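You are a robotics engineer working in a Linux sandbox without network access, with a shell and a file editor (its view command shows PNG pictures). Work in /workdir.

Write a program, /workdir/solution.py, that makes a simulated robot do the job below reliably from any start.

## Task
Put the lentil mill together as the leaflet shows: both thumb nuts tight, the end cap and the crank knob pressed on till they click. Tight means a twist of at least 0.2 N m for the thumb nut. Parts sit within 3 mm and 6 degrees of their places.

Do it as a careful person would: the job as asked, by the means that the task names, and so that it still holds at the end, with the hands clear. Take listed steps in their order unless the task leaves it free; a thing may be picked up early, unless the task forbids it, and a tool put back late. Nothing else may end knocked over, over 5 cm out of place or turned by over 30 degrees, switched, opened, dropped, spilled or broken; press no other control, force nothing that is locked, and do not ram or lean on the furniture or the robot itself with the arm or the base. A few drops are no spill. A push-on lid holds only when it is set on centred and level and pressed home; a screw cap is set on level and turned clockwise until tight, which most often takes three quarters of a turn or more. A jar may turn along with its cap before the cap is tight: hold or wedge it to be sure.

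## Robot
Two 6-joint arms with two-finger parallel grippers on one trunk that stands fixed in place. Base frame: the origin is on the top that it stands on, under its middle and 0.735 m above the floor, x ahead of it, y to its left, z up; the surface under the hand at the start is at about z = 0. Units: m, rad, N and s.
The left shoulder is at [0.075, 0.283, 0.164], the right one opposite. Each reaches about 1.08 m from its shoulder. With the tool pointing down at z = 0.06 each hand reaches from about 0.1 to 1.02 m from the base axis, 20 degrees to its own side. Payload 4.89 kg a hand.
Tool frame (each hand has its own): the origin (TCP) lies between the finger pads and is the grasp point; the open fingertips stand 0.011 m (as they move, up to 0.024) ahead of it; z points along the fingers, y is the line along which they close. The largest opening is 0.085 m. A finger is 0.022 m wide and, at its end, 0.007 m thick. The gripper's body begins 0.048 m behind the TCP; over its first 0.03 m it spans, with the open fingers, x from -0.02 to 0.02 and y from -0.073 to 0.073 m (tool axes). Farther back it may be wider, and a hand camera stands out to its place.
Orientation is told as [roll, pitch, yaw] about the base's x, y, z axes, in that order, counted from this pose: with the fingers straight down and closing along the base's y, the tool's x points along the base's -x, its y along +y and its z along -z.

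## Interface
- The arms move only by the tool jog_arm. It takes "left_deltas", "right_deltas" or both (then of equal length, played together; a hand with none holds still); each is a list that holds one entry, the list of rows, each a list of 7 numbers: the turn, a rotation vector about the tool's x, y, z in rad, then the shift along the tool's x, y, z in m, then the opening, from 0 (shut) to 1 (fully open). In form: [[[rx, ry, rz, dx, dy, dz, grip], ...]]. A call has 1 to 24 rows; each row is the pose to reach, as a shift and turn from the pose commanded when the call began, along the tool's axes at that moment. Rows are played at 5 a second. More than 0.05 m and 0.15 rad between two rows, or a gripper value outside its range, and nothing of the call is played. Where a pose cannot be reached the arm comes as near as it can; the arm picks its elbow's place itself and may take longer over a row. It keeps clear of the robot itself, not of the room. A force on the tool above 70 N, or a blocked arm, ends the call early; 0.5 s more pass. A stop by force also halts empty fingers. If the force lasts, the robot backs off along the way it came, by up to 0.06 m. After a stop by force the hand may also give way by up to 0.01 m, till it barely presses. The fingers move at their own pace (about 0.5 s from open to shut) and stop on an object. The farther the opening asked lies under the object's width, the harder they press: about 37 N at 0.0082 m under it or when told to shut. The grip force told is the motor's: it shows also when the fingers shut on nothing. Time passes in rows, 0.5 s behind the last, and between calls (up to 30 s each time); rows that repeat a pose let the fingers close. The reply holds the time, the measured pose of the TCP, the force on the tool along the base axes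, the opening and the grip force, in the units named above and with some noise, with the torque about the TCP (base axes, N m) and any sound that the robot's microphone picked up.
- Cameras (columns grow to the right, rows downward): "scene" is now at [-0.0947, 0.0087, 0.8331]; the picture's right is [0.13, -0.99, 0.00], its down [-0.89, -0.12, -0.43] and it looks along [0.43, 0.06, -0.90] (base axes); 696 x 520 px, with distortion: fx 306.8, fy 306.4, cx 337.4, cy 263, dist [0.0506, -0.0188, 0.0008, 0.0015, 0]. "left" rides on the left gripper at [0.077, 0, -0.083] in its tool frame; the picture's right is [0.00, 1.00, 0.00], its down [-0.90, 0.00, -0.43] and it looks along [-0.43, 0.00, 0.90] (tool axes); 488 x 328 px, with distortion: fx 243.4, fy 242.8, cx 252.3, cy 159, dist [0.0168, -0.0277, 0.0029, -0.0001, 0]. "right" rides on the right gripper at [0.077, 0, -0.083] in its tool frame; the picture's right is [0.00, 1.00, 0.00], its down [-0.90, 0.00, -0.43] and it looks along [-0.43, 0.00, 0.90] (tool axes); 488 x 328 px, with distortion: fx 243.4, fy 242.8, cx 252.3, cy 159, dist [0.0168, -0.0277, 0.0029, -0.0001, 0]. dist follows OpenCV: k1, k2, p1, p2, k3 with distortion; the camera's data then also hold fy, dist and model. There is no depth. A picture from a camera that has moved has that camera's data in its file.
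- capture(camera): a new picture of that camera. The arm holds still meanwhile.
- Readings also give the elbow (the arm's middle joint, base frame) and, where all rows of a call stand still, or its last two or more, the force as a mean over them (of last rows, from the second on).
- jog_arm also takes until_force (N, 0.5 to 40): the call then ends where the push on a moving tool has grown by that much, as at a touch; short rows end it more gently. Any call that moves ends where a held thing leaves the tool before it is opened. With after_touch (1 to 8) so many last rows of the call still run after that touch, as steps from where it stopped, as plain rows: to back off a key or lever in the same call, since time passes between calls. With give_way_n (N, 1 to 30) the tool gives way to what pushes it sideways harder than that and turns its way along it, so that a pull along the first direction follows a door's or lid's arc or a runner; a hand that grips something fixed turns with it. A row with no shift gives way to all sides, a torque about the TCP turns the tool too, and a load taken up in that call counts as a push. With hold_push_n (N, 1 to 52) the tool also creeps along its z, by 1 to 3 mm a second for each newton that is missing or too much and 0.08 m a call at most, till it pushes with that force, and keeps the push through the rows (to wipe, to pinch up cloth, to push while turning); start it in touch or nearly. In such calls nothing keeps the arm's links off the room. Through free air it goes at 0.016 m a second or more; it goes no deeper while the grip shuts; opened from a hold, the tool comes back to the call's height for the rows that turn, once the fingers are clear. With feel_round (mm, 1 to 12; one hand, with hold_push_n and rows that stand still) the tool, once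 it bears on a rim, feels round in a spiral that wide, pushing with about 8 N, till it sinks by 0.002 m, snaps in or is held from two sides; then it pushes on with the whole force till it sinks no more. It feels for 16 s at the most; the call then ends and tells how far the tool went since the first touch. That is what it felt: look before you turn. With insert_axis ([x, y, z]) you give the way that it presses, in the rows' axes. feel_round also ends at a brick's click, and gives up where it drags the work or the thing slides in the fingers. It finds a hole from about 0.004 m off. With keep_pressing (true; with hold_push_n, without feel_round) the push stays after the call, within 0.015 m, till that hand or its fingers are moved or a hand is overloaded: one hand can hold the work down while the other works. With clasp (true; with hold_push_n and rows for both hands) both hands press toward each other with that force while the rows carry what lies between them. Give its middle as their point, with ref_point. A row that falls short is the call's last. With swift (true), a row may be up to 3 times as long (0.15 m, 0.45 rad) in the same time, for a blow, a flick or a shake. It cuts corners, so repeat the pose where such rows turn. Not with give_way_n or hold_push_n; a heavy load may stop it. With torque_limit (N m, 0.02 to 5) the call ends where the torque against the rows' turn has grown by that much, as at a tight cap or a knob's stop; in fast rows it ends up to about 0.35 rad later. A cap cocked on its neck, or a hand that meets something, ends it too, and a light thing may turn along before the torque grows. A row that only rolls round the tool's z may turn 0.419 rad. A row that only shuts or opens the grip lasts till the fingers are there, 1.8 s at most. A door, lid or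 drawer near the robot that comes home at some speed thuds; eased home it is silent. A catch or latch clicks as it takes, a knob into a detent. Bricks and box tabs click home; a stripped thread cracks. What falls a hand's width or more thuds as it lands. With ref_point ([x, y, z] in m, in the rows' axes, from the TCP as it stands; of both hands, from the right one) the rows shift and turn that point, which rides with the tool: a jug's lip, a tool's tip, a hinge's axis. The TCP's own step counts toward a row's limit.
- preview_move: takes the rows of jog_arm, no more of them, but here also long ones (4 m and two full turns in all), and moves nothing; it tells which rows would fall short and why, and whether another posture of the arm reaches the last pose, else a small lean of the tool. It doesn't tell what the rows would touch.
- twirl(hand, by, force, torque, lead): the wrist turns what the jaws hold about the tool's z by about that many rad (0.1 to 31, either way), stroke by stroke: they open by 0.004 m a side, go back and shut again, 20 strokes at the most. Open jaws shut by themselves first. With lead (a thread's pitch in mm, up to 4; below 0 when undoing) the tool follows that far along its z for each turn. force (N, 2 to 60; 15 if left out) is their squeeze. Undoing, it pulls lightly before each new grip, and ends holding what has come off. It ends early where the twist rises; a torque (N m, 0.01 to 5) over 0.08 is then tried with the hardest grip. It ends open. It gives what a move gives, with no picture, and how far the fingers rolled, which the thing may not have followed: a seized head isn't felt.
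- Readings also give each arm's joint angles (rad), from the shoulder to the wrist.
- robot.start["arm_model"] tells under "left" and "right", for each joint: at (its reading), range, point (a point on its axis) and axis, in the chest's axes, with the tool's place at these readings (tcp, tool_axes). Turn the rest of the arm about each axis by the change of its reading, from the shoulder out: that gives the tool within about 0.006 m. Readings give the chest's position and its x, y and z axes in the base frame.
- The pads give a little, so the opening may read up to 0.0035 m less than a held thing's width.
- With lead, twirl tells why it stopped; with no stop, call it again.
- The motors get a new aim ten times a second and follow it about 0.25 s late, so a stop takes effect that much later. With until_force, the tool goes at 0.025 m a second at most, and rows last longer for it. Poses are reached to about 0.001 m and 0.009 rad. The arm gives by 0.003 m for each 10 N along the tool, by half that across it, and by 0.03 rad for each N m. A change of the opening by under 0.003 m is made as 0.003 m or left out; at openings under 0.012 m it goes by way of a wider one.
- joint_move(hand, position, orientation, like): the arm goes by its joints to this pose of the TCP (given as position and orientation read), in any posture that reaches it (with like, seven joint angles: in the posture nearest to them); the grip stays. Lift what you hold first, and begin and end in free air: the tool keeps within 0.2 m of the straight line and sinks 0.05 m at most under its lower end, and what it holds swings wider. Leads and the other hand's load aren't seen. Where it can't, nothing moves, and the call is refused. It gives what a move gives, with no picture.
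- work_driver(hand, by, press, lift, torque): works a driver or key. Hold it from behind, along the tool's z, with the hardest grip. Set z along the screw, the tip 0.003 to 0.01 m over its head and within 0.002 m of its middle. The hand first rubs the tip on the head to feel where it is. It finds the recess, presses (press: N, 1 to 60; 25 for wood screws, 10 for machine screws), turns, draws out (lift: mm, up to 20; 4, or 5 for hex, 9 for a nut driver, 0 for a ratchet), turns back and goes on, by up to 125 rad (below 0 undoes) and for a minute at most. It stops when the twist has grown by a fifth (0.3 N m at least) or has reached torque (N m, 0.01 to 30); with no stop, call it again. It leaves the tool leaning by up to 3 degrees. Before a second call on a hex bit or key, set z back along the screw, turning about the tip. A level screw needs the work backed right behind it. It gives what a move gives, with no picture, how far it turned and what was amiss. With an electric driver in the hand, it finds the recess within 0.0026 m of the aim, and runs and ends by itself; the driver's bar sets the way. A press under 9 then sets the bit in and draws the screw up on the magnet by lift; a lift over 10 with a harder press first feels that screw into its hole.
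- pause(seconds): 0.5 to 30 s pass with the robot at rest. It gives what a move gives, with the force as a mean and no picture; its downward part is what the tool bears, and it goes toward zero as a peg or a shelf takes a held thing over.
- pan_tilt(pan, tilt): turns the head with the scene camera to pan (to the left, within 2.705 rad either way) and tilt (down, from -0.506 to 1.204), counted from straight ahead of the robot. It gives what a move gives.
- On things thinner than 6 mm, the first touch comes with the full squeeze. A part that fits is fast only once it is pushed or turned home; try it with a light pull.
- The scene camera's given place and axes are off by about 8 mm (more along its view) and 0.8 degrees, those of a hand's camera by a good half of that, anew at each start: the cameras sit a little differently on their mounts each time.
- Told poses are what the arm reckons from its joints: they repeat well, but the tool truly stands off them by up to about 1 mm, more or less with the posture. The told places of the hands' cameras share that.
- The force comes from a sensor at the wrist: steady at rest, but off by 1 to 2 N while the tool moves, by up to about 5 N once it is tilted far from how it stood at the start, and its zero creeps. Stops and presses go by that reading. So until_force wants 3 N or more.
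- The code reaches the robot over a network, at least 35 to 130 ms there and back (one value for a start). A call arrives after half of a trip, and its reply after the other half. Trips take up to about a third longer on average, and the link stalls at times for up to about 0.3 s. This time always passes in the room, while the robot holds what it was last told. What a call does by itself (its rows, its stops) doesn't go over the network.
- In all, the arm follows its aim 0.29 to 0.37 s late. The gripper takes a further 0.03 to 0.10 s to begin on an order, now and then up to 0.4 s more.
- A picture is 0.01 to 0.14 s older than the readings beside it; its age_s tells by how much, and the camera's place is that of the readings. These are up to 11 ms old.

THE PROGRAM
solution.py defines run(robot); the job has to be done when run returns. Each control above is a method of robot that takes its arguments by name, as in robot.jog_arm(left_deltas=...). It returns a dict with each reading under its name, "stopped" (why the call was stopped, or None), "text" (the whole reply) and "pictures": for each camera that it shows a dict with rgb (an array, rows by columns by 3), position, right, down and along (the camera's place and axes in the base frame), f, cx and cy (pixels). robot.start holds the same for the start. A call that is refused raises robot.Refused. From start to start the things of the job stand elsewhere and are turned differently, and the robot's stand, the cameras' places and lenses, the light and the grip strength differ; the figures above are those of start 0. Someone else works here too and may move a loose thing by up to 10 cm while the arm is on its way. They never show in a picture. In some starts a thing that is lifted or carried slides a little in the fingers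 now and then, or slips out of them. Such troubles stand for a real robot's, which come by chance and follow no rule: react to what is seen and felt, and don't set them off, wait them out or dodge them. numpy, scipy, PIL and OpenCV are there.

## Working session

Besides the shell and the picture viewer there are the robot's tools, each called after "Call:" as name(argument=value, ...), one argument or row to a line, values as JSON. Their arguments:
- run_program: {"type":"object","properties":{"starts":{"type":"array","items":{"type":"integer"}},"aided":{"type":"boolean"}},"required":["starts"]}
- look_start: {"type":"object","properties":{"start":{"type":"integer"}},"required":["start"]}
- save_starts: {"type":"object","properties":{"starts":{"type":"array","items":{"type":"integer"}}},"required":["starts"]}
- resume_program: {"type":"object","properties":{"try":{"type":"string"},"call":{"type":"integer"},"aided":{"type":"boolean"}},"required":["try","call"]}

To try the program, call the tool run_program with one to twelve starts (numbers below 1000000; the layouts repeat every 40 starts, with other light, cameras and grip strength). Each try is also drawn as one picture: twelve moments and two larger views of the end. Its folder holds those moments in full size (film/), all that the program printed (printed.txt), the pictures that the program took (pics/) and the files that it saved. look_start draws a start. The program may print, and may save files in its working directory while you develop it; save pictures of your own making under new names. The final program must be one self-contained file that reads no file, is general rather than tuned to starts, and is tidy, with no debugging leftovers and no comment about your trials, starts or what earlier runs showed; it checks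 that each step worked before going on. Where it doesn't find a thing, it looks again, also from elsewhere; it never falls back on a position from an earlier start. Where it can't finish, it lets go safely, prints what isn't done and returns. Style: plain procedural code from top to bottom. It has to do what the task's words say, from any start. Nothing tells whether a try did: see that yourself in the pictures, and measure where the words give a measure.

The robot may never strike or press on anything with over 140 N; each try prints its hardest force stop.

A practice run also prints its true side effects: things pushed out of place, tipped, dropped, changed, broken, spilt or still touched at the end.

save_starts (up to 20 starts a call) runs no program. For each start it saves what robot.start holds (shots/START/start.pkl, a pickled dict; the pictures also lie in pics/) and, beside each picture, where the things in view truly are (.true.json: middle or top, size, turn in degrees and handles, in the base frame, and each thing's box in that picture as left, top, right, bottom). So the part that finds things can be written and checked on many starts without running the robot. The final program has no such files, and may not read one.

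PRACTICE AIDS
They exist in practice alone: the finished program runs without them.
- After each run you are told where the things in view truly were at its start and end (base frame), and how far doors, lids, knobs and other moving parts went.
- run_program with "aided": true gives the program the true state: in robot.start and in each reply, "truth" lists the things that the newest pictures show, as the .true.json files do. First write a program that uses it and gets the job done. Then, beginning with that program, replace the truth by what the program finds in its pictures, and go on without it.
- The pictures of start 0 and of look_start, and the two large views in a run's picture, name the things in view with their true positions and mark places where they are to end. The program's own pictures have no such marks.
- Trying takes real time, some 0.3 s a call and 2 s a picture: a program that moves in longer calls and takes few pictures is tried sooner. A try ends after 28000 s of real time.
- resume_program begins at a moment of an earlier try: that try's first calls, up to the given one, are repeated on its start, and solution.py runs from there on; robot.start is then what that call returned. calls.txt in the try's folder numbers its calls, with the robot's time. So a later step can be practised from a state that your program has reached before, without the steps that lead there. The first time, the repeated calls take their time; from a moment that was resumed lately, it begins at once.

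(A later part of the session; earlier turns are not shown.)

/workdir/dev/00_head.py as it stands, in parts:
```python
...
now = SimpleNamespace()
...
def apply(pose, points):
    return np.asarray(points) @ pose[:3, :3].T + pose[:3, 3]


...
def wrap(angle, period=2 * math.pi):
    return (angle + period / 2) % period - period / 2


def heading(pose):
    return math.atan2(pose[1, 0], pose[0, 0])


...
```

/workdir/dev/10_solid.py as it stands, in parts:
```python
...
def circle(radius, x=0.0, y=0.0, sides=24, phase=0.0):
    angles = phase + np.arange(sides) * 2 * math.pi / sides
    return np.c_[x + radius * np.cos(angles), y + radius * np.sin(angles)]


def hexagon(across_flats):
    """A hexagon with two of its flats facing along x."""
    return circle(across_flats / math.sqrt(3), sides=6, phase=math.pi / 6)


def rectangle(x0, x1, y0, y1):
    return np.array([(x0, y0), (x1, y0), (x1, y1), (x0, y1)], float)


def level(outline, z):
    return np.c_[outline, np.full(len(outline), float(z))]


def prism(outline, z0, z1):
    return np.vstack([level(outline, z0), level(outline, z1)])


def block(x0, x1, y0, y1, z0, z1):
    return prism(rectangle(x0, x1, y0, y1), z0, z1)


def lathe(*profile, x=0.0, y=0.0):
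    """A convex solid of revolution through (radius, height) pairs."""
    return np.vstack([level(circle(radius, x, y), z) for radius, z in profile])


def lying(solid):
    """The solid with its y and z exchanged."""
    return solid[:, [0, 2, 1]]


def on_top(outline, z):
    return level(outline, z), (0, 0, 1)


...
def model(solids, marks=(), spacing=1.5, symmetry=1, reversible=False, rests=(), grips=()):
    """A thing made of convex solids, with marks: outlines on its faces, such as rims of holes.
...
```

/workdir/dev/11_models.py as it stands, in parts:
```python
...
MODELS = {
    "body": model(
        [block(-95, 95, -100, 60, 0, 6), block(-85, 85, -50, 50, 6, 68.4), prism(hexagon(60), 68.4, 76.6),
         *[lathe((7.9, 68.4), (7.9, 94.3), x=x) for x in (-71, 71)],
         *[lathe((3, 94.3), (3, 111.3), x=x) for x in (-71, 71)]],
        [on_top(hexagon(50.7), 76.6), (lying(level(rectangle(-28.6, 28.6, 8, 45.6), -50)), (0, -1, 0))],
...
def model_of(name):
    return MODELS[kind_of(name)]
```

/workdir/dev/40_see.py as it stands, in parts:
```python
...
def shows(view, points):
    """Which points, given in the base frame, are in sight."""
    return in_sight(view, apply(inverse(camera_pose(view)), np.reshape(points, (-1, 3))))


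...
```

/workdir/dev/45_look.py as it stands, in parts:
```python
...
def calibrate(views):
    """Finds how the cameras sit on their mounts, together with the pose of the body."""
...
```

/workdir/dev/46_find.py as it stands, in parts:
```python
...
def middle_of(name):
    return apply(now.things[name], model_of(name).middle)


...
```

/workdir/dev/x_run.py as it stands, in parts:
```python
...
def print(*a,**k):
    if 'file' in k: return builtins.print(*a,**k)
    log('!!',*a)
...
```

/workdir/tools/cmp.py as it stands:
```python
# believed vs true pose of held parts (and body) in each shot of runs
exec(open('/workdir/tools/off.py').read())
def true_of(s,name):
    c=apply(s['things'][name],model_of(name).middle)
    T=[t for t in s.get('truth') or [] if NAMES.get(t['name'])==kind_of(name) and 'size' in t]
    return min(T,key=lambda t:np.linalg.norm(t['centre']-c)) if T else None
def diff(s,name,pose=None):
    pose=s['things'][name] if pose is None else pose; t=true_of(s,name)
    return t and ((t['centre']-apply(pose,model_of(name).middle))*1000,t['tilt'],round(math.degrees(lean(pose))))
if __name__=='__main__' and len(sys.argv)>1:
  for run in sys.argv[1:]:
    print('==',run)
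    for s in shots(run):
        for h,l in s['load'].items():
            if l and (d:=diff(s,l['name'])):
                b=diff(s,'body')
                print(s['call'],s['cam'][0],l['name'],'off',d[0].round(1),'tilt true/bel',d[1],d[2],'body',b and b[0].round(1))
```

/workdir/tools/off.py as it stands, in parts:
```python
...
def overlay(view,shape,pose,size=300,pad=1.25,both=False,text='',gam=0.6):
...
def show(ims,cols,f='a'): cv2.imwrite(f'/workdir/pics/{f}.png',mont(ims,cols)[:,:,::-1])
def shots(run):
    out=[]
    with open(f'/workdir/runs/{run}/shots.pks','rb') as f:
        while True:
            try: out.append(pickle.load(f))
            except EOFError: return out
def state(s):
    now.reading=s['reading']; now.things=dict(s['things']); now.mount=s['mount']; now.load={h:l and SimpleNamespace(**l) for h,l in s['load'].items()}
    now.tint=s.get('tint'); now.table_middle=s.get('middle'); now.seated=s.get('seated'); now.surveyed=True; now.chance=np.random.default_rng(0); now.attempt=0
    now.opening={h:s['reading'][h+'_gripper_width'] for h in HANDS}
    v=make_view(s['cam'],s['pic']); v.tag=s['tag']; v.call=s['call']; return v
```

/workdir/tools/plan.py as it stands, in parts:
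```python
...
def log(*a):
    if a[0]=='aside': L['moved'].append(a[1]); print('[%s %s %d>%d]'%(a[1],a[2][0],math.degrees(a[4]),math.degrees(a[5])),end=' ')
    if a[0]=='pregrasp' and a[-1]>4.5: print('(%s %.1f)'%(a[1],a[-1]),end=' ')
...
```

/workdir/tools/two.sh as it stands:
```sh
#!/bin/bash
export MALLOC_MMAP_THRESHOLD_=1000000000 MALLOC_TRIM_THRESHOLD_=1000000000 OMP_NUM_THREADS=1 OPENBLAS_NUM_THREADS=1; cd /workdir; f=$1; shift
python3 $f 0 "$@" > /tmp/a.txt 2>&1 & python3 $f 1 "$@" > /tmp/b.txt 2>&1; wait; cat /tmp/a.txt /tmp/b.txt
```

View /workdir/pics/a.png

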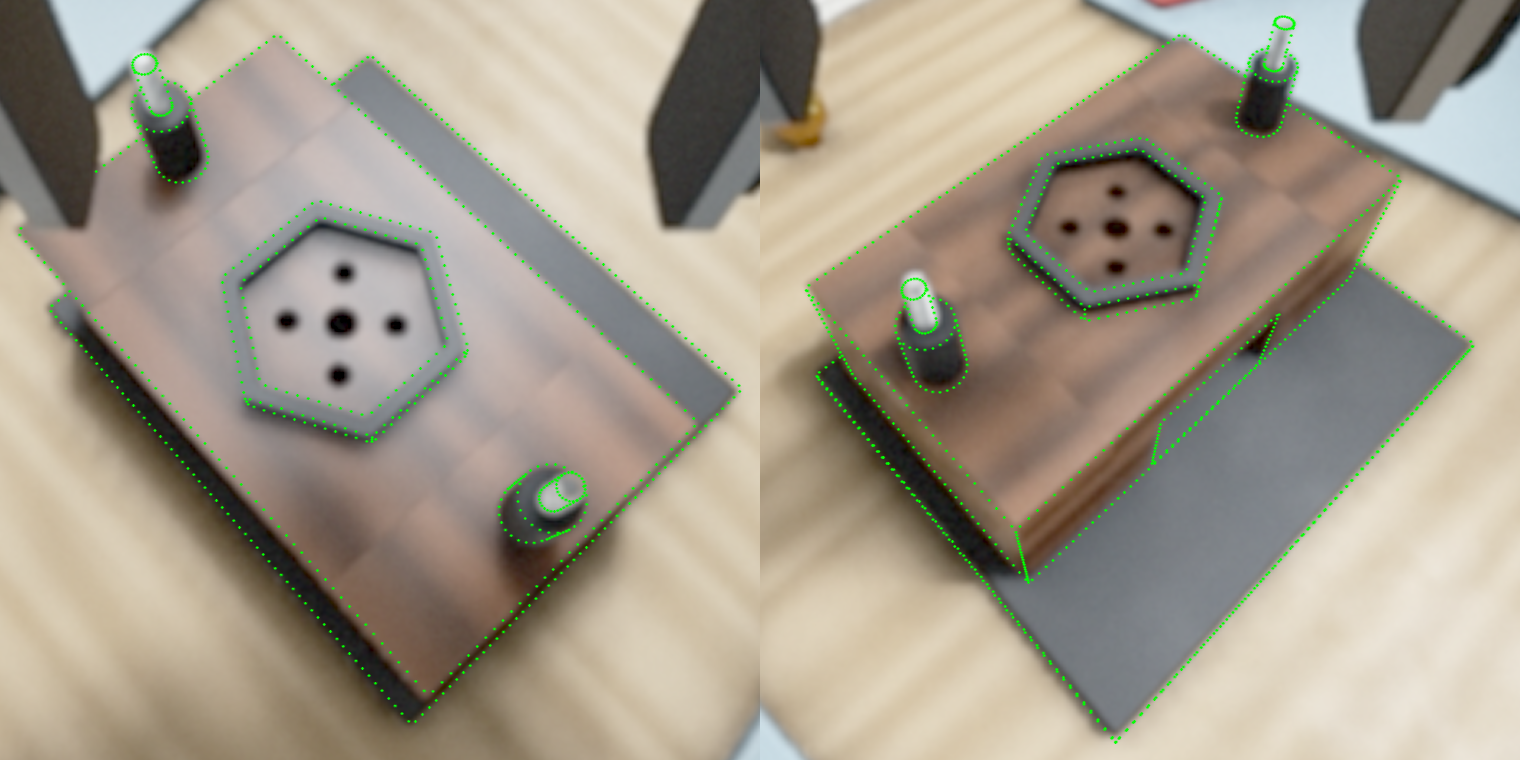

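```bash
cd /workdir && cat > tools/cal.py <<'E'
exec(open('/workdir/tools/cmp.py').read().split("if __name__")[0])
RUNS=[r[14:] for r in sorted(glob.glob('/workdir/runs/02[4-9]_start*')+glob.glob('/workdir/runs/03*_start*')) if os.path.exists(r+'/shots.pks')]
def survey_views(run):
    S=shots(run); L=[s for s in S if 'leaflet' not in s['things'] and s['tag'] in('survey','body')]
    if not L or 'body' not in L[-1]['things']: return None
    V=[state(s) for s in L][1:]; now.things={'body':L[-1]['things']['body']}; now.mount={c:np.eye(4) for c in('left','right','scene')}
    t=[t for s in L for t in s['truth'] if t['name']=='mill body'][0]
    return [v for v in V if shows(v,middle_of('body'))[0]],now.things['body'],t,S
def body_err(t):
    return np.r_[(apply(now.things['body'],[0,-.02,0])-[*t['centre'][:2],0])*1000,wrap(math.degrees(heading(now.things['body']))-t['yaw'],360)]
def walls(outer,inner,z0,z1):
    return [prism([outer[k-1],outer[k],inner[k],inner[k-1]],z0,z1) for k in range(len(outer))]
def body(d):
    px,py0,py1,pz,bx,by,bz,ho,hi,hz,hc,hs,hd,pr,ptop,sr,stop,sx,sw,st=d
    return model([block(-px,px,py0,py1,0,pz),block(-bx,bx,-by,by,pz,bz),*walls(hexagon(ho),hexagon(hi),bz,hz),
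      *[lathe((pr,bz),(pr,ptop),x=x) for x in(-sx,sx)],*[lathe((sr,ptop),(sr,stop),x=x) for x in(-sx,sx)]],
      [on_top(circle(hc,sides=12),bz),*[on_top(circle(hs,x,y,sides=12),bz) for x,y in circle(hd,sides=4)],(lying(level(rectangle(-sw,sw,pz,st),-by)),(0,-1,0))],spacing=3)
DN='px py0 py1 pz bx by bz ho hi hz hc hs hd pr ptop sr stop sx sw st'.split()
D0=np.array([95,-100,60,8,85,50,68.2,60,50.7,76.4,4.3,3,15.5,7.9,94.2,3,111.5,71,28.6,45.6])
E
cat > /tmp/c1.py <<'E'
exec(open('/workdir/tools/cal.py').read())
old=MODELS['body']; new=body(D0); out={}
for run in RUNS[int(sys.argv[1])::2]:
    r=survey_views(run)
    if not r or len(r[0])<6: continue
    V,B,t,S=r; line=run+' %d views'%len(V)
    for m in (old,new):
        MODELS['body']=m; now.things={'body':B}; now.mount={c:np.eye(4) for c in('left','right','scene')}
        a=calibrate(V); e=body_err(t); b=calibrate(V); line+=' | %.2f %.2f %s'%(a,b,body_err(t).round(1))
    print(line,flush=True); out[run]=now.things['body'],now.mount
pickle.dump(out,open(f'/tmp/cal{sys.argv[1]}.pkl','wb'))
E
time tools/two.sh /tmp/c1.py
```

```text
024_start0 8 views | 0.68 0.68 [ 0.5 -0.2  0.4  0.1] | 0.62 0.62 [ 0.5 -0.2  0.1  0.2]
024_start10 9 views | 0.66 0.66 [ 0.7 -0.9 -0.2 -0.4] | 0.62 0.62 [ 0.8 -0.9 -0.  -0.4]
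024_start17 9 views | 0.68 0.68 [-0.9  0.1  0.3 -0.3] | 0.64 0.64 [-0.8  0.2  0.4 -0.3]
024_start29 8 views | 0.69 0.69 [ 0.1 -0.1  0.7 -0.1] | 0.62 0.62 [ 0.1 -0.2  0.5 -0.1]
024_start30 8 views | 0.72 0.72 [-0.1 -0.2  0.4  0.3] | 0.66 0.66 [-0.  -0.1  0.3  0.4]
025_start1 9 views | 0.67 0.67 [-0.2 -0.5  0.6 -0.1] | 0.62 0.62 [-0.1 -0.5  0.6 -0.2]
025_start20 9 views | 0.68 0.68 [ 0.3  0.6  1.2 -0.2] | 0.61 0.61 [ 0.4  0.6  1.  -0.1]
027_start11 11 views | 0.66 0.66 [ 0.4  0.  -0.5  0.5] | 0.60 0.61 [ 0.4  0.  -0.4  0.5]
027_start20 9 views | 0.67 0.67 [ 0.4  0.4  1.3 -0.2] | 0.61 0.61 [ 0.4  0.4  1.  -0.2]
027_start5 10 views | 0.71 0.71 [-0.5 -0.  -0.3  0.3] | 0.65 0.65 [-0.4 -0.1 -0.1  0.3]
024_start1 8 views | 0.68 0.68 [-0.3 -0.6  0.5 -0.2] | 0.63 0.63 [-0.3 -0.6  0.5 -0.2]
024_start14 9 views | 0.70 0.70 [-1.  -0.   0.1  0.4] | 0.64 0.64 [-0.9 -0.   0.1  0.4]
024_start2 9 views | 0.70 0.70 [ 0.3  0.3  0.4 -0.4] | 0.64 0.64 [ 0.4  0.4  0.6 -0.4]
024_start3 8 views | 0.72 0.72 [ 0.2 -0.3 -0.3 -0.2] | 0.67 0.67 [ 0.3 -0.3 -0.4 -0.2]
024_start7 8 views | 0.66 0.66 [-0.1  0.4  0.7  0. ] | 0.61 0.61 [-0.   0.4  0.5  0. ]
025_start17 10 views | 0.69 0.69 [-0.9  0.2  0.6 -0.3] | 0.64 0.64 [-0.9  0.3  0.6 -0.3]
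025_start30 9 views | 0.72 0.72 [-0.1 -0.2  0.7  0.3] | 0.65 0.65 [-0.1 -0.2  0.4  0.3]
027_start19 9 views | 0.66 0.66 [-1.1  0.   0.4 -0.1] | 0.61 0.61 [-1.1  0.1  0.2 -0.2]
027_start4 9 views | 0.68 0.68 [-0.7  0.1 -0.2  0.4] | 0.62 0.63 [-0.5  0.1 -0.2  0.3]
027_start6 9 views | 0.61 0.62 [-1.4 -0.1  1.4 -0.1] | 0.57 0.57 [-1.3 -0.1  1.5 -0.2]
real	1m17.892s
user	2m29.525s
sys	0m2.707s
```

```bash
cd /workdir && cat > tools/see.py <<'E'
# see.py run name call... : overlays of the believed pose
exec(open('/workdir/tools/cmp.py').read().split("if __name__")[0])
ims=[]
for a in sys.argv[1:]:
    run,name,calls=a.split(':'); name=name.replace('_',' '); S=shots(run)
    for s in S:
        if str(s['call']) in calls.split(','):
            v=state(s); P=s['things'].get(name); 
            if P is None: continue
            ims.append(overlay(v,model_of(name),P,size=300,pad=2.0 if model_of(name).radius<0.03 else 1.2,text='%s %s %d'%(run[9:],name,s['call'])))
show(ims,5)
E
python3 -W ignore tools/see.py 027_start20:sleeve:289,295,299 027_start20:ring:126,129 027_start6:spindle:83,85,88,94,98 027_start6:cone:108,110,113,119,122 027_start6:nut_2:333,337 027_start4:nut_1:187,191 027_start5:drawer:57
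```

```text
(no output)
```

View /workdir/pics/a.png

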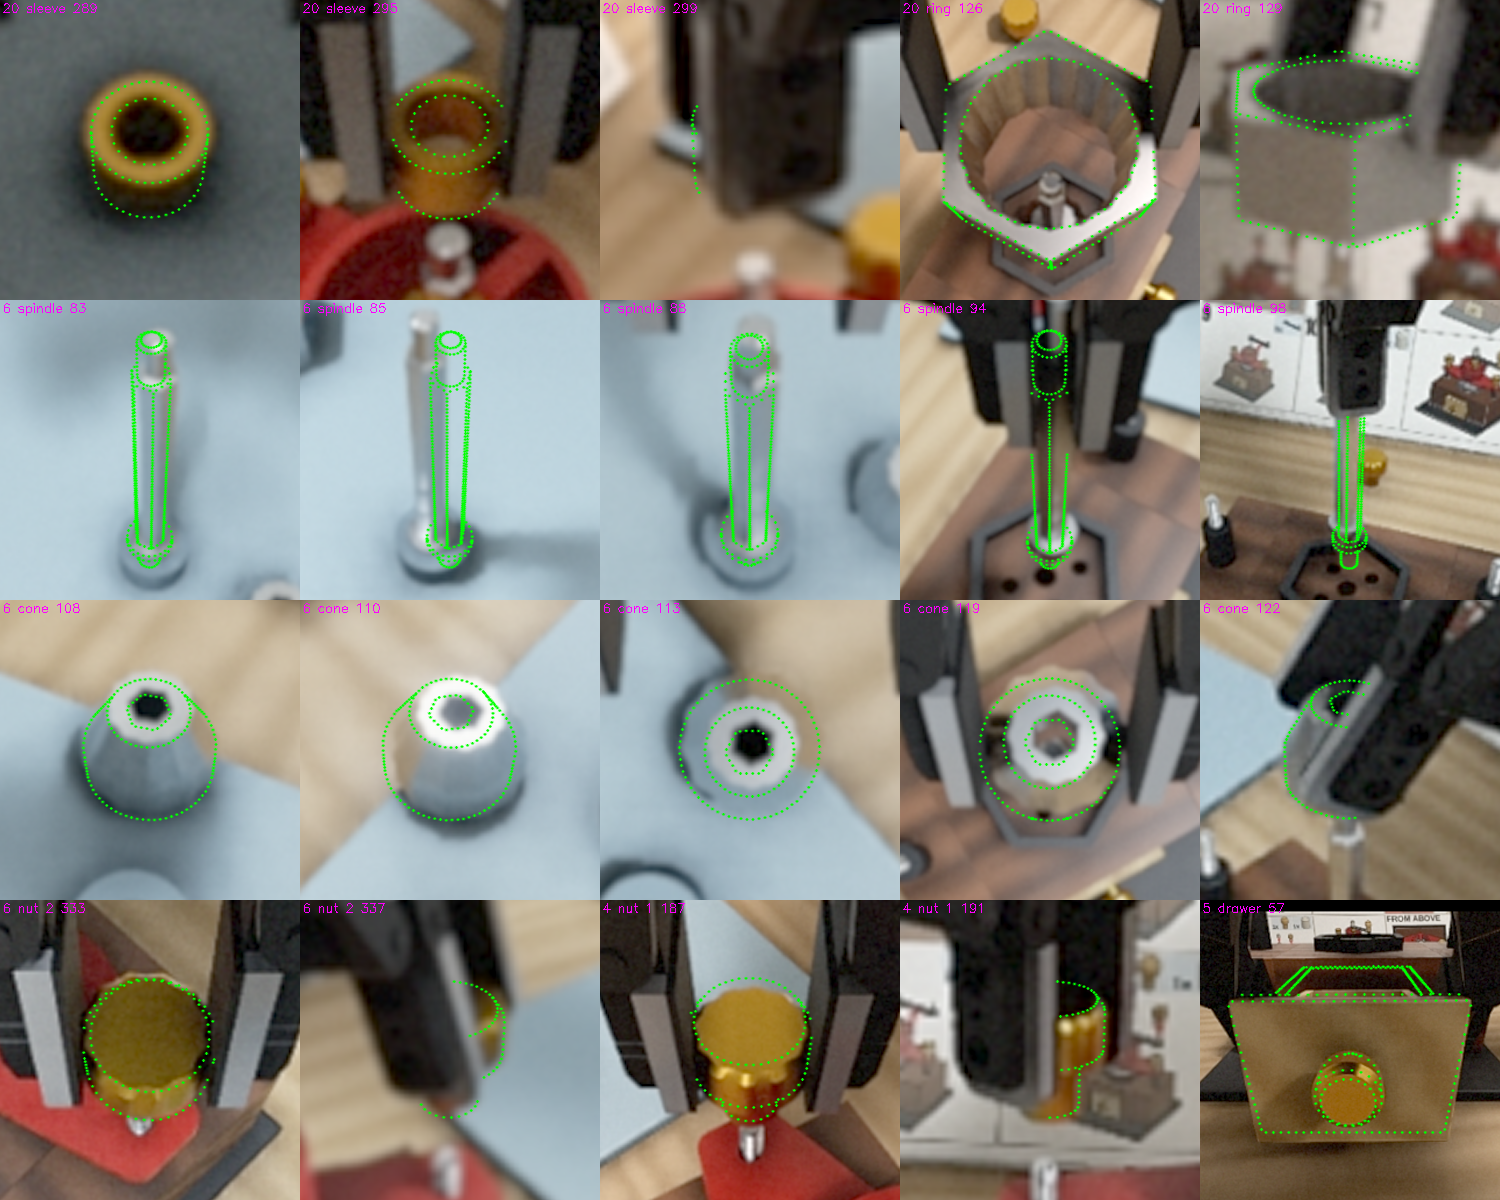

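```bash
cd /workdir && wc -l dev/*.py tools/*
```

```text
   102 dev/00_head.py
    92 dev/10_solid.py
    90 dev/11_models.py
     9 dev/12_rest.py
   126 dev/20_arm.py
    85 dev/25_world.py
   168 dev/30_move.py
   247 dev/40_see.py
   171 dev/42_search.py
    90 dev/45_look.py
   130 dev/46_find.py
   114 dev/47_survey.py
   114 dev/50_grasp.py
   164 dev/60_handle.py
   385 dev/70_steps.py
    49 dev/base.py
    19 dev/ex1.py
    28 dev/ex2.py
    21 dev/ex3.py
    10 dev/kin0.py
    55 dev/x_data.py
    33 dev/x_lib.py
    44 dev/x_m0.py
    69 dev/x_m1.py
    24 dev/x_m2.py
     9 dev/x_m3.py
    44 dev/x_m4.py
    29 dev/x_m5.py
    33 dev/x_m6.py
    40 dev/x_m7.py
    21 dev/x_prev.py
    12 dev/x_run.py
     2 dev/x_s.py
    47 dev/x_survey.py
     2 tools/build.sh
    19 tools/cal.py
    17 tools/closeups.py
    17 tools/cmp.py
    36 tools/det.py
    39 tools/dims.py
     4 tools/ed.py
    21 tools/fake.py
    22 tools/fitbody.py
    34 tools/fitbody2.py
    53 tools/fitparts.py
    22 tools/geo.py
    25 tools/mont.py
     4 tools/mounts.pkl
     4 tools/mounts2.pkl
    37 tools/off.py
    47 tools/plan.py
    11 tools/see.py
    15 tools/t1.py
     9 tools/t10.py
     6 tools/t11.py
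    12 tools/t12.py
     9 tools/t13.py
     5 tools/t14.py
    11 tools/t15.py
    12 tools/t16.py
    14 tools/t17.py
    14 tools/t18.py
     7 tools/t19.py
    19 tools/t2.py
    13 tools/t20.py
    11 tools/t21.py
    13 tools/t22.py
     3 tools/t3.py
    13 tools/t4.py
    16 tools/t5.py
    13 tools/t6.py
     3 tools/t7.py
    21 tools/t8.py
     6 tools/t9.py
    15 tools/tab.py
    13 tools/tab2.py
    12 tools/truth.py
     3 tools/two.sh
   735 tools/worlds.pkl
  4113 total
```

```bash
cd /workdir && cat dev/00_head.py dev/10_solid.py dev/11_models.py
```

```text
"""Assembles the lentil mill: drawer, spindle, cone, ring, hopper, nuts, sleeve, crank, knob, cap.

Every part is described by a small solid model. The models are matched to the hand cameras'
pictures to find the parts, and they serve as obstacles when grasps and routes are chosen.
Lengths are in metres unless a name or a comment says mm; a pose is a 4 x 4 matrix.
"""
import functools
import itertools
import math
from types import SimpleNamespace

import cv2
import numpy as np
from scipy import ndimage
from scipy.spatial import ConvexHull
from scipy.spatial.transform import Rotation

MM = 0.001
HANDS = ("left", "right")

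# What the program knows while it runs.
now = SimpleNamespace()


class Failed(Exception):
    """A step did not work."""


def whim(count):
    """Small random costs that make a step go another way each time that it is tried again."""
    return now.chance.uniform(0, 0.25 * now.attempt, count)


# ---------------------------------------------------------------------------------------------
# Poses
# ---------------------------------------------------------------------------------------------

def shift(x=0.0, y=0.0, z=0.0):
    pose = np.eye(4)
    pose[:3, 3] = x, y, z
    return pose


def turn(axis, angle):
    """The turn about "x", "y" or "z"; an array of angles gives an array of poses."""
    angle = np.asarray(angle, float)
    i, j = {"x": (1, 2), "y": (2, 0), "z": (0, 1)}[axis]
    pose = np.broadcast_to(np.eye(4), angle.shape + (4, 4)).copy()
    pose[..., i, i] = pose[..., j, j] = np.cos(angle)
    pose[..., j, i] = np.sin(angle)
    pose[..., i, j] = -np.sin(angle)
    return pose


def nudge(step):
    """The pose of a step: a rotation vector and then a shift."""
    pose = shift(*step[3:6])
    pose[:3, :3] = Rotation.from_rotvec(step[:3]).as_matrix()
    return pose


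def inverse(pose):
    return np.linalg.inv(pose)


def step_between(start, end):
    """The turn and the shift from one pose to another, in the axes of the first."""
    change = inverse(start) @ end
    return np.r_[Rotation.from_matrix(change[:3, :3]).as_rotvec(), change[:3, 3]]


def apply(pose, points):
    return np.asarray(points) @ pose[:3, :3].T + pose[:3, 3]


def unit(vectors):
    return vectors / (np.linalg.norm(vectors, axis=-1, keepdims=True) + 1e-12)


def wrap(angle, period=2 * math.pi):
    return (angle + period / 2) % period - period / 2


def heading(pose):
    return math.atan2(pose[1, 0], pose[0, 0])


def lean(pose):
    """The angle between a pose's z and the vertical."""
    return math.acos(min(1.0, max(-1.0, pose[2, 2])))


def straight(start, end, spacing=0.01):
    """Poses along the straight way from start to end, both included."""
    step = step_between(start, end)
    count = max(1, math.ceil(max(np.linalg.norm(step[3:]), 0.2 * np.linalg.norm(step[:3])) / spacing))
    return np.array([start @ nudge(step * k / count) for k in range(count + 1)])


DOWN = turn("y", math.pi)


# ---------------------------------------------------------------------------------------------
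# Solid models. Sizes in this section are in mm.
# ---------------------------------------------------------------------------------------------

def circle(radius, x=0.0, y=0.0, sides=24, phase=0.0):
    angles = phase + np.arange(sides) * 2 * math.pi / sides
    return np.c_[x + radius * np.cos(angles), y + radius * np.sin(angles)]


def hexagon(across_flats):
    """A hexagon with two of its flats facing along x."""
    return circle(across_flats / math.sqrt(3), sides=6, phase=math.pi / 6)


def rectangle(x0, x1, y0, y1):
    return np.array([(x0, y0), (x1, y0), (x1, y1), (x0, y1)], float)


def level(outline, z):
    return np.c_[outline, np.full(len(outline), float(z))]


def prism(outline, z0, z1):
    return np.vstack([level(outline, z0), level(outline, z1)])


def block(x0, x1, y0, y1, z0, z1):
    return prism(rectangle(x0, x1, y0, y1), z0, z1)


def lathe(*profile, x=0.0, y=0.0):
    """A convex solid of revolution through (radius, height) pairs."""
    return np.vstack([level(circle(radius, x, y), z) for radius, z in profile])


def lying(solid):
    """The solid with its y and z exchanged."""
    return solid[:, [0, 2, 1]]


def on_top(outline, z):
    return level(outline, z), (0, 0, 1)


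def underneath(outline, z):
    return level(outline, z), (0, 0, -1)


def model(solids, marks=(), spacing=1.5, symmetry=1, reversible=False, rests=(), grips=()):
    """A thing made of convex solids, with marks: outlines on its faces, such as rims of holes.

    It holds points along all edges (with the normals of the two faces that meet there), some points
    inside, the planes of each solid, and a box or cylinder round each solid. Its rests are the ways
    in which it can lie other than upright, each given as a turn (degrees) about x and about y.
    """
    edges, planes, bounds = [], [], []
    for corners in solids:
        hull = ConvexHull(corners)
        normals = hull.equations[:, :3]
        for face, (triangle, neighbours) in enumerate(zip(hull.simplices, hull.neighbors)):
            for k, neighbour in enumerate(neighbours):
                if neighbour > face and normals[face] @ normals[neighbour] < 0.9999:
                    edges.append((*corners[np.delete(triangle, k)], normals[face], normals[neighbour]))
        planes.append(np.unique(hull.equations.round(4), axis=0) * [1, 1, 1, MM])
        low, high = corners.min(axis=0), corners.max(axis=0)
        middle, half = (low + high) / 2, (high - low) / 2
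        reach = np.linalg.norm((corners - middle)[:, :2], axis=1).max()
        is_round = reach < 1.17 * half[:2].min()
        bounds.append((middle * MM, (np.array([reach, reach, half[2]]) if is_round else half) * MM, is_round))
    for outline, normal in marks:
        edges += [(a, b, normal, normal) for a, b in zip(outline, np.roll(outline, 1, axis=0))]
    start, end, first, second = np.array(edges, float).transpose(1, 0, 2)
    length = np.linalg.norm(end - start, axis=1)
    count = np.maximum(1, np.round(length / spacing)).astype(int)
    edge = np.repeat(np.arange(len(count)), count)
    share = np.concatenate([(np.arange(n) + 0.5) / n for n in count])
    bend = (first * second).sum(axis=1)
    corners = np.vstack(solids) * MM
    middle = (corners.min(axis=0) + corners.max(axis=0)) / 2
    trials = np.random.default_rng(0).uniform(corners.min(axis=0), corners.max(axis=0), (2000, 3))
    inside = trials[np.any([(trials @ p[:, :3].T + p[:, 3]).max(axis=1) < -MM for p in planes], axis=0)][:32]
    rests = [turn("x", x) @ turn("y", y) @ shift(*-middle) for x, y in np.radians([(0, 0), *rests])]
    return SimpleNamespace(
        points=(start[edge] + share[:, None] * (end - start)[edge]) * MM, tangents=unit(end - start)[edge],
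        first=first[edge], second=second[edge], sharp=((bend < 0.8) | (bend > 0.9999))[edge],
        lengths=(length / count)[edge] * MM, planes=np.vstack(planes), bounds=bounds,
        plane_starts=np.cumsum([0] + [len(p) for p in planes[:-1]]), solids=[solid * MM for solid in solids],
        corners=corners[ConvexHull(corners).vertices], middle=middle, inside=inside,
        radius=np.linalg.norm(corners - middle, axis=1).max(), symmetry=symmetry, reversible=reversible,
        rests=np.array([shift(z=-apply(rest, corners)[:, 2].min()) @ rest for rest in rests]), grips=grips)


def grip(width, low, high, turns=(0,), half=0.0, y=0.0):
    """Where fingers can hold a part: on two sides a width apart, from height low to high.

    They close along the part's y, turned by one of the turns (degrees) and as its symmetry allows.
    Flat sides reach half to either side of the middle; round ones are touched along a line.
    """
    frames = shift(0, y * MM, (low + high) / 2 * MM) @ turn("z", np.radians(turns))
    return SimpleNamespace(width=width * MM, frames=frames, half=np.array([half, (high - low) / 2]) * MM,
                           tilts=range(-165, 181, 15))


def end_grip(length, half):
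    """Where fingers can hold a lying part by its two ends."""
    frames = shift(z=length / 2 * MM) @ turn("x", np.radians([90, -90]))
    return SimpleNamespace(width=length * MM, frames=frames, half=np.array([half, half]) * MM, tilts=range(0, 60, 15))


# Each frame has z up as assembled. The body's x runs from stud to stud, its y away from the slot.
# The symmetry is the number of turns about z that leave a part as it is (ROUND for any turn).
ROUND = 24
MODELS = {
    "body": model(
        [block(-95, 95, -100, 60, 0, 6), block(-85, 85, -50, 50, 6, 68.4), prism(hexagon(60), 68.4, 76.6),
         *[lathe((7.9, 68.4), (7.9, 94.3), x=x) for x in (-71, 71)],
         *[lathe((3, 94.3), (3, 111.3), x=x) for x in (-71, 71)]],
        [on_top(hexagon(50.7), 76.6), (lying(level(rectangle(-28.6, 28.6, 8, 45.6), -50)), (0, -1, 0))],
        spacing=3),
    "drawer": model(
        [block(-28, 28, 0, 88, 0, 36), block(-30, 30, -6.7, 0, 0, 41.7), lying(lathe((4, -14), (4, -6.7), y=24)),
         lying(lathe((6.3, -25.6), (7.8, -24.1), (7.8, -15.6), (6.3, -14.1), y=24))],
        [on_top(rectangle(-23.8, 23.8, 4.2, 83.8), 36)], spacing=2.5, rests=[(0, 90), (0, -90), (184, 0)],
        grips=[grip(56, 4, 36, (90, 270), half=14, y=y) for y in (19, 44)]),
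    "spindle": model(
        [lathe((4, 0), (4, 15)), lathe((8, 15), (8, 19)), prism(hexagon(9), 19, 109.3),
         lathe((3.4, 109.3), (3.4, 121), (2.4, 122))], symmetry=6, rests=[(0, 92)],
        grips=[grip(9, z - 12, z + 12, [30], half=2.5) for z in (95, 65)]),
    "cone": model(
        [lathe((16.5, 0), (16.5, 9.4), (9.7, 23.2))], [on_top(hexagon(9.2), 23.2), underneath(hexagon(9.6), 0)],
        symmetry=6, rests=[(0, 90), (0, 116), (0, 180)], grips=[grip(33, 0, 9.4, range(0, 60, 15)), end_grip(23.2, 6)]),
    "ring": model(
        [prism(hexagon(50), 0, 26)], [on_top(circle(21.4), 26), underneath(circle(21.4), 0)],
        spacing=2, symmetry=6, reversible=True, rests=[(0, 90)], grips=[grip(50, 10, 26, [30], half=14)]),
    "hopper": model(
        [prism([(83, 12), (28, 28), (-28, 28), (-83, 12), (-83, -12), (-28, -28), (28, -28), (83, -12)], 0, 5),
         lathe((24.8, 5), (34, 28), (34, 44))],
        [on_top(circle(30.3), 44), on_top(circle(10.8), 44), on_top(circle(7), 44),
         on_top(circle(3.2, 71, sides=12), 5), on_top(circle(3.2, -71, sides=12), 5)],
        spacing=2.5, symmetry=2, rests=[(78, 0), (180, 0)], grips=[grip(68, 28, 44, range(0, 180, 15))]),
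    "nut": model(
        [lathe((7, 0), (7, 14.5)), lathe((12.4, 14.5), (12.4, 24), (10.8, 26.5))], [underneath(circle(3.8), 0)],
        symmetry=ROUND, rests=[(0, 70), (0, 90), (0, 180)],
        grips=[grip(24.6, 14.5, 24.5), grip(14, 0, 12), end_grip(26.5, 5)]),
    "sleeve": model(
        [lathe((9, 0), (9, 12))], [on_top(circle(5.9), 12), underneath(circle(5.9), 0)],
        symmetry=ROUND, reversible=True, rests=[(0, 90)], grips=[grip(18, 0, 12), end_grip(12, 6)]),
    "crank": model(
        [lathe((10, 0), (10, 12)), block(0, 75, -5.9, 5.9, 0, 6.8), lathe((9, 0), (9, 7.4), x=75),
         lathe((3.8, 7.4), (3.8, 21), x=75)], [on_top(hexagon(9.5), 12), underneath(hexagon(9.5), 0)],
        rests=[(90, 0), (-90, 0), (0, 186)], grips=[grip(20, 0, 12, range(0, 360, 15))]),
    "knob": model(
        [lathe((9, 0), (9.2, 20)), lathe((8.2, 14.2), (13.6, 24), (13.6, 34), (9, 40))], [underneath(circle(4.2), 0)],
        symmetry=ROUND, rests=[(0, 79), (0, 90), (0, 180)], grips=[grip(27, 24, 34), end_grip(40, 6)]),
    "cap": model(
        [lathe((8, 0), (8, 16), (5, 19))], [underneath(circle(4), 0)],
        symmetry=ROUND, rests=[(0, 90), (0, 135), (0, 180)], grips=[grip(16, 0, 16), end_grip(19, 5)]),
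    "holder": model([lathe((13, 0), (13, 15))], symmetry=ROUND),
    "board": model([block(-135, 135, -150, 150, 0, 10)], spacing=6, symmetry=2),
    "leaflet": model(
        [np.array([(x, y, z) for x in (-210, 210) for y, z in ((0, 0), (134, 265), (193, 0))], float)], spacing=6),
    "clutter": model([block(130, 700, -900, 900, 0, 135),
                      lying(prism([(490, 0), (625, 270), (740, 270), (740, 0)], -900, 900))], spacing=100),
}

# Where each part belongs, in the body's frame.
SEATS = {
    "drawer": shift(0, -0.05, 0.008), "spindle": shift(z=0.0525), "cone": shift(z=0.0715), "ring": shift(z=0.068),
    "hopper": shift(z=0.094), "nut 1": shift(-0.071, 0, 0.099), "nut 2": shift(0.071, 0, 0.099),
    "sleeve": shift(z=0.138), "crank": shift(z=0.15), "knob": shift(0.075, 0, 0.1575), "cap": shift(z=0.162),
}


def kind_of(name):
    """Things of one kind are named by the kind and a number, as "nut 2"."""
    return name.split()[0]


def model_of(name):
    return MODELS[kind_of(name)]
```

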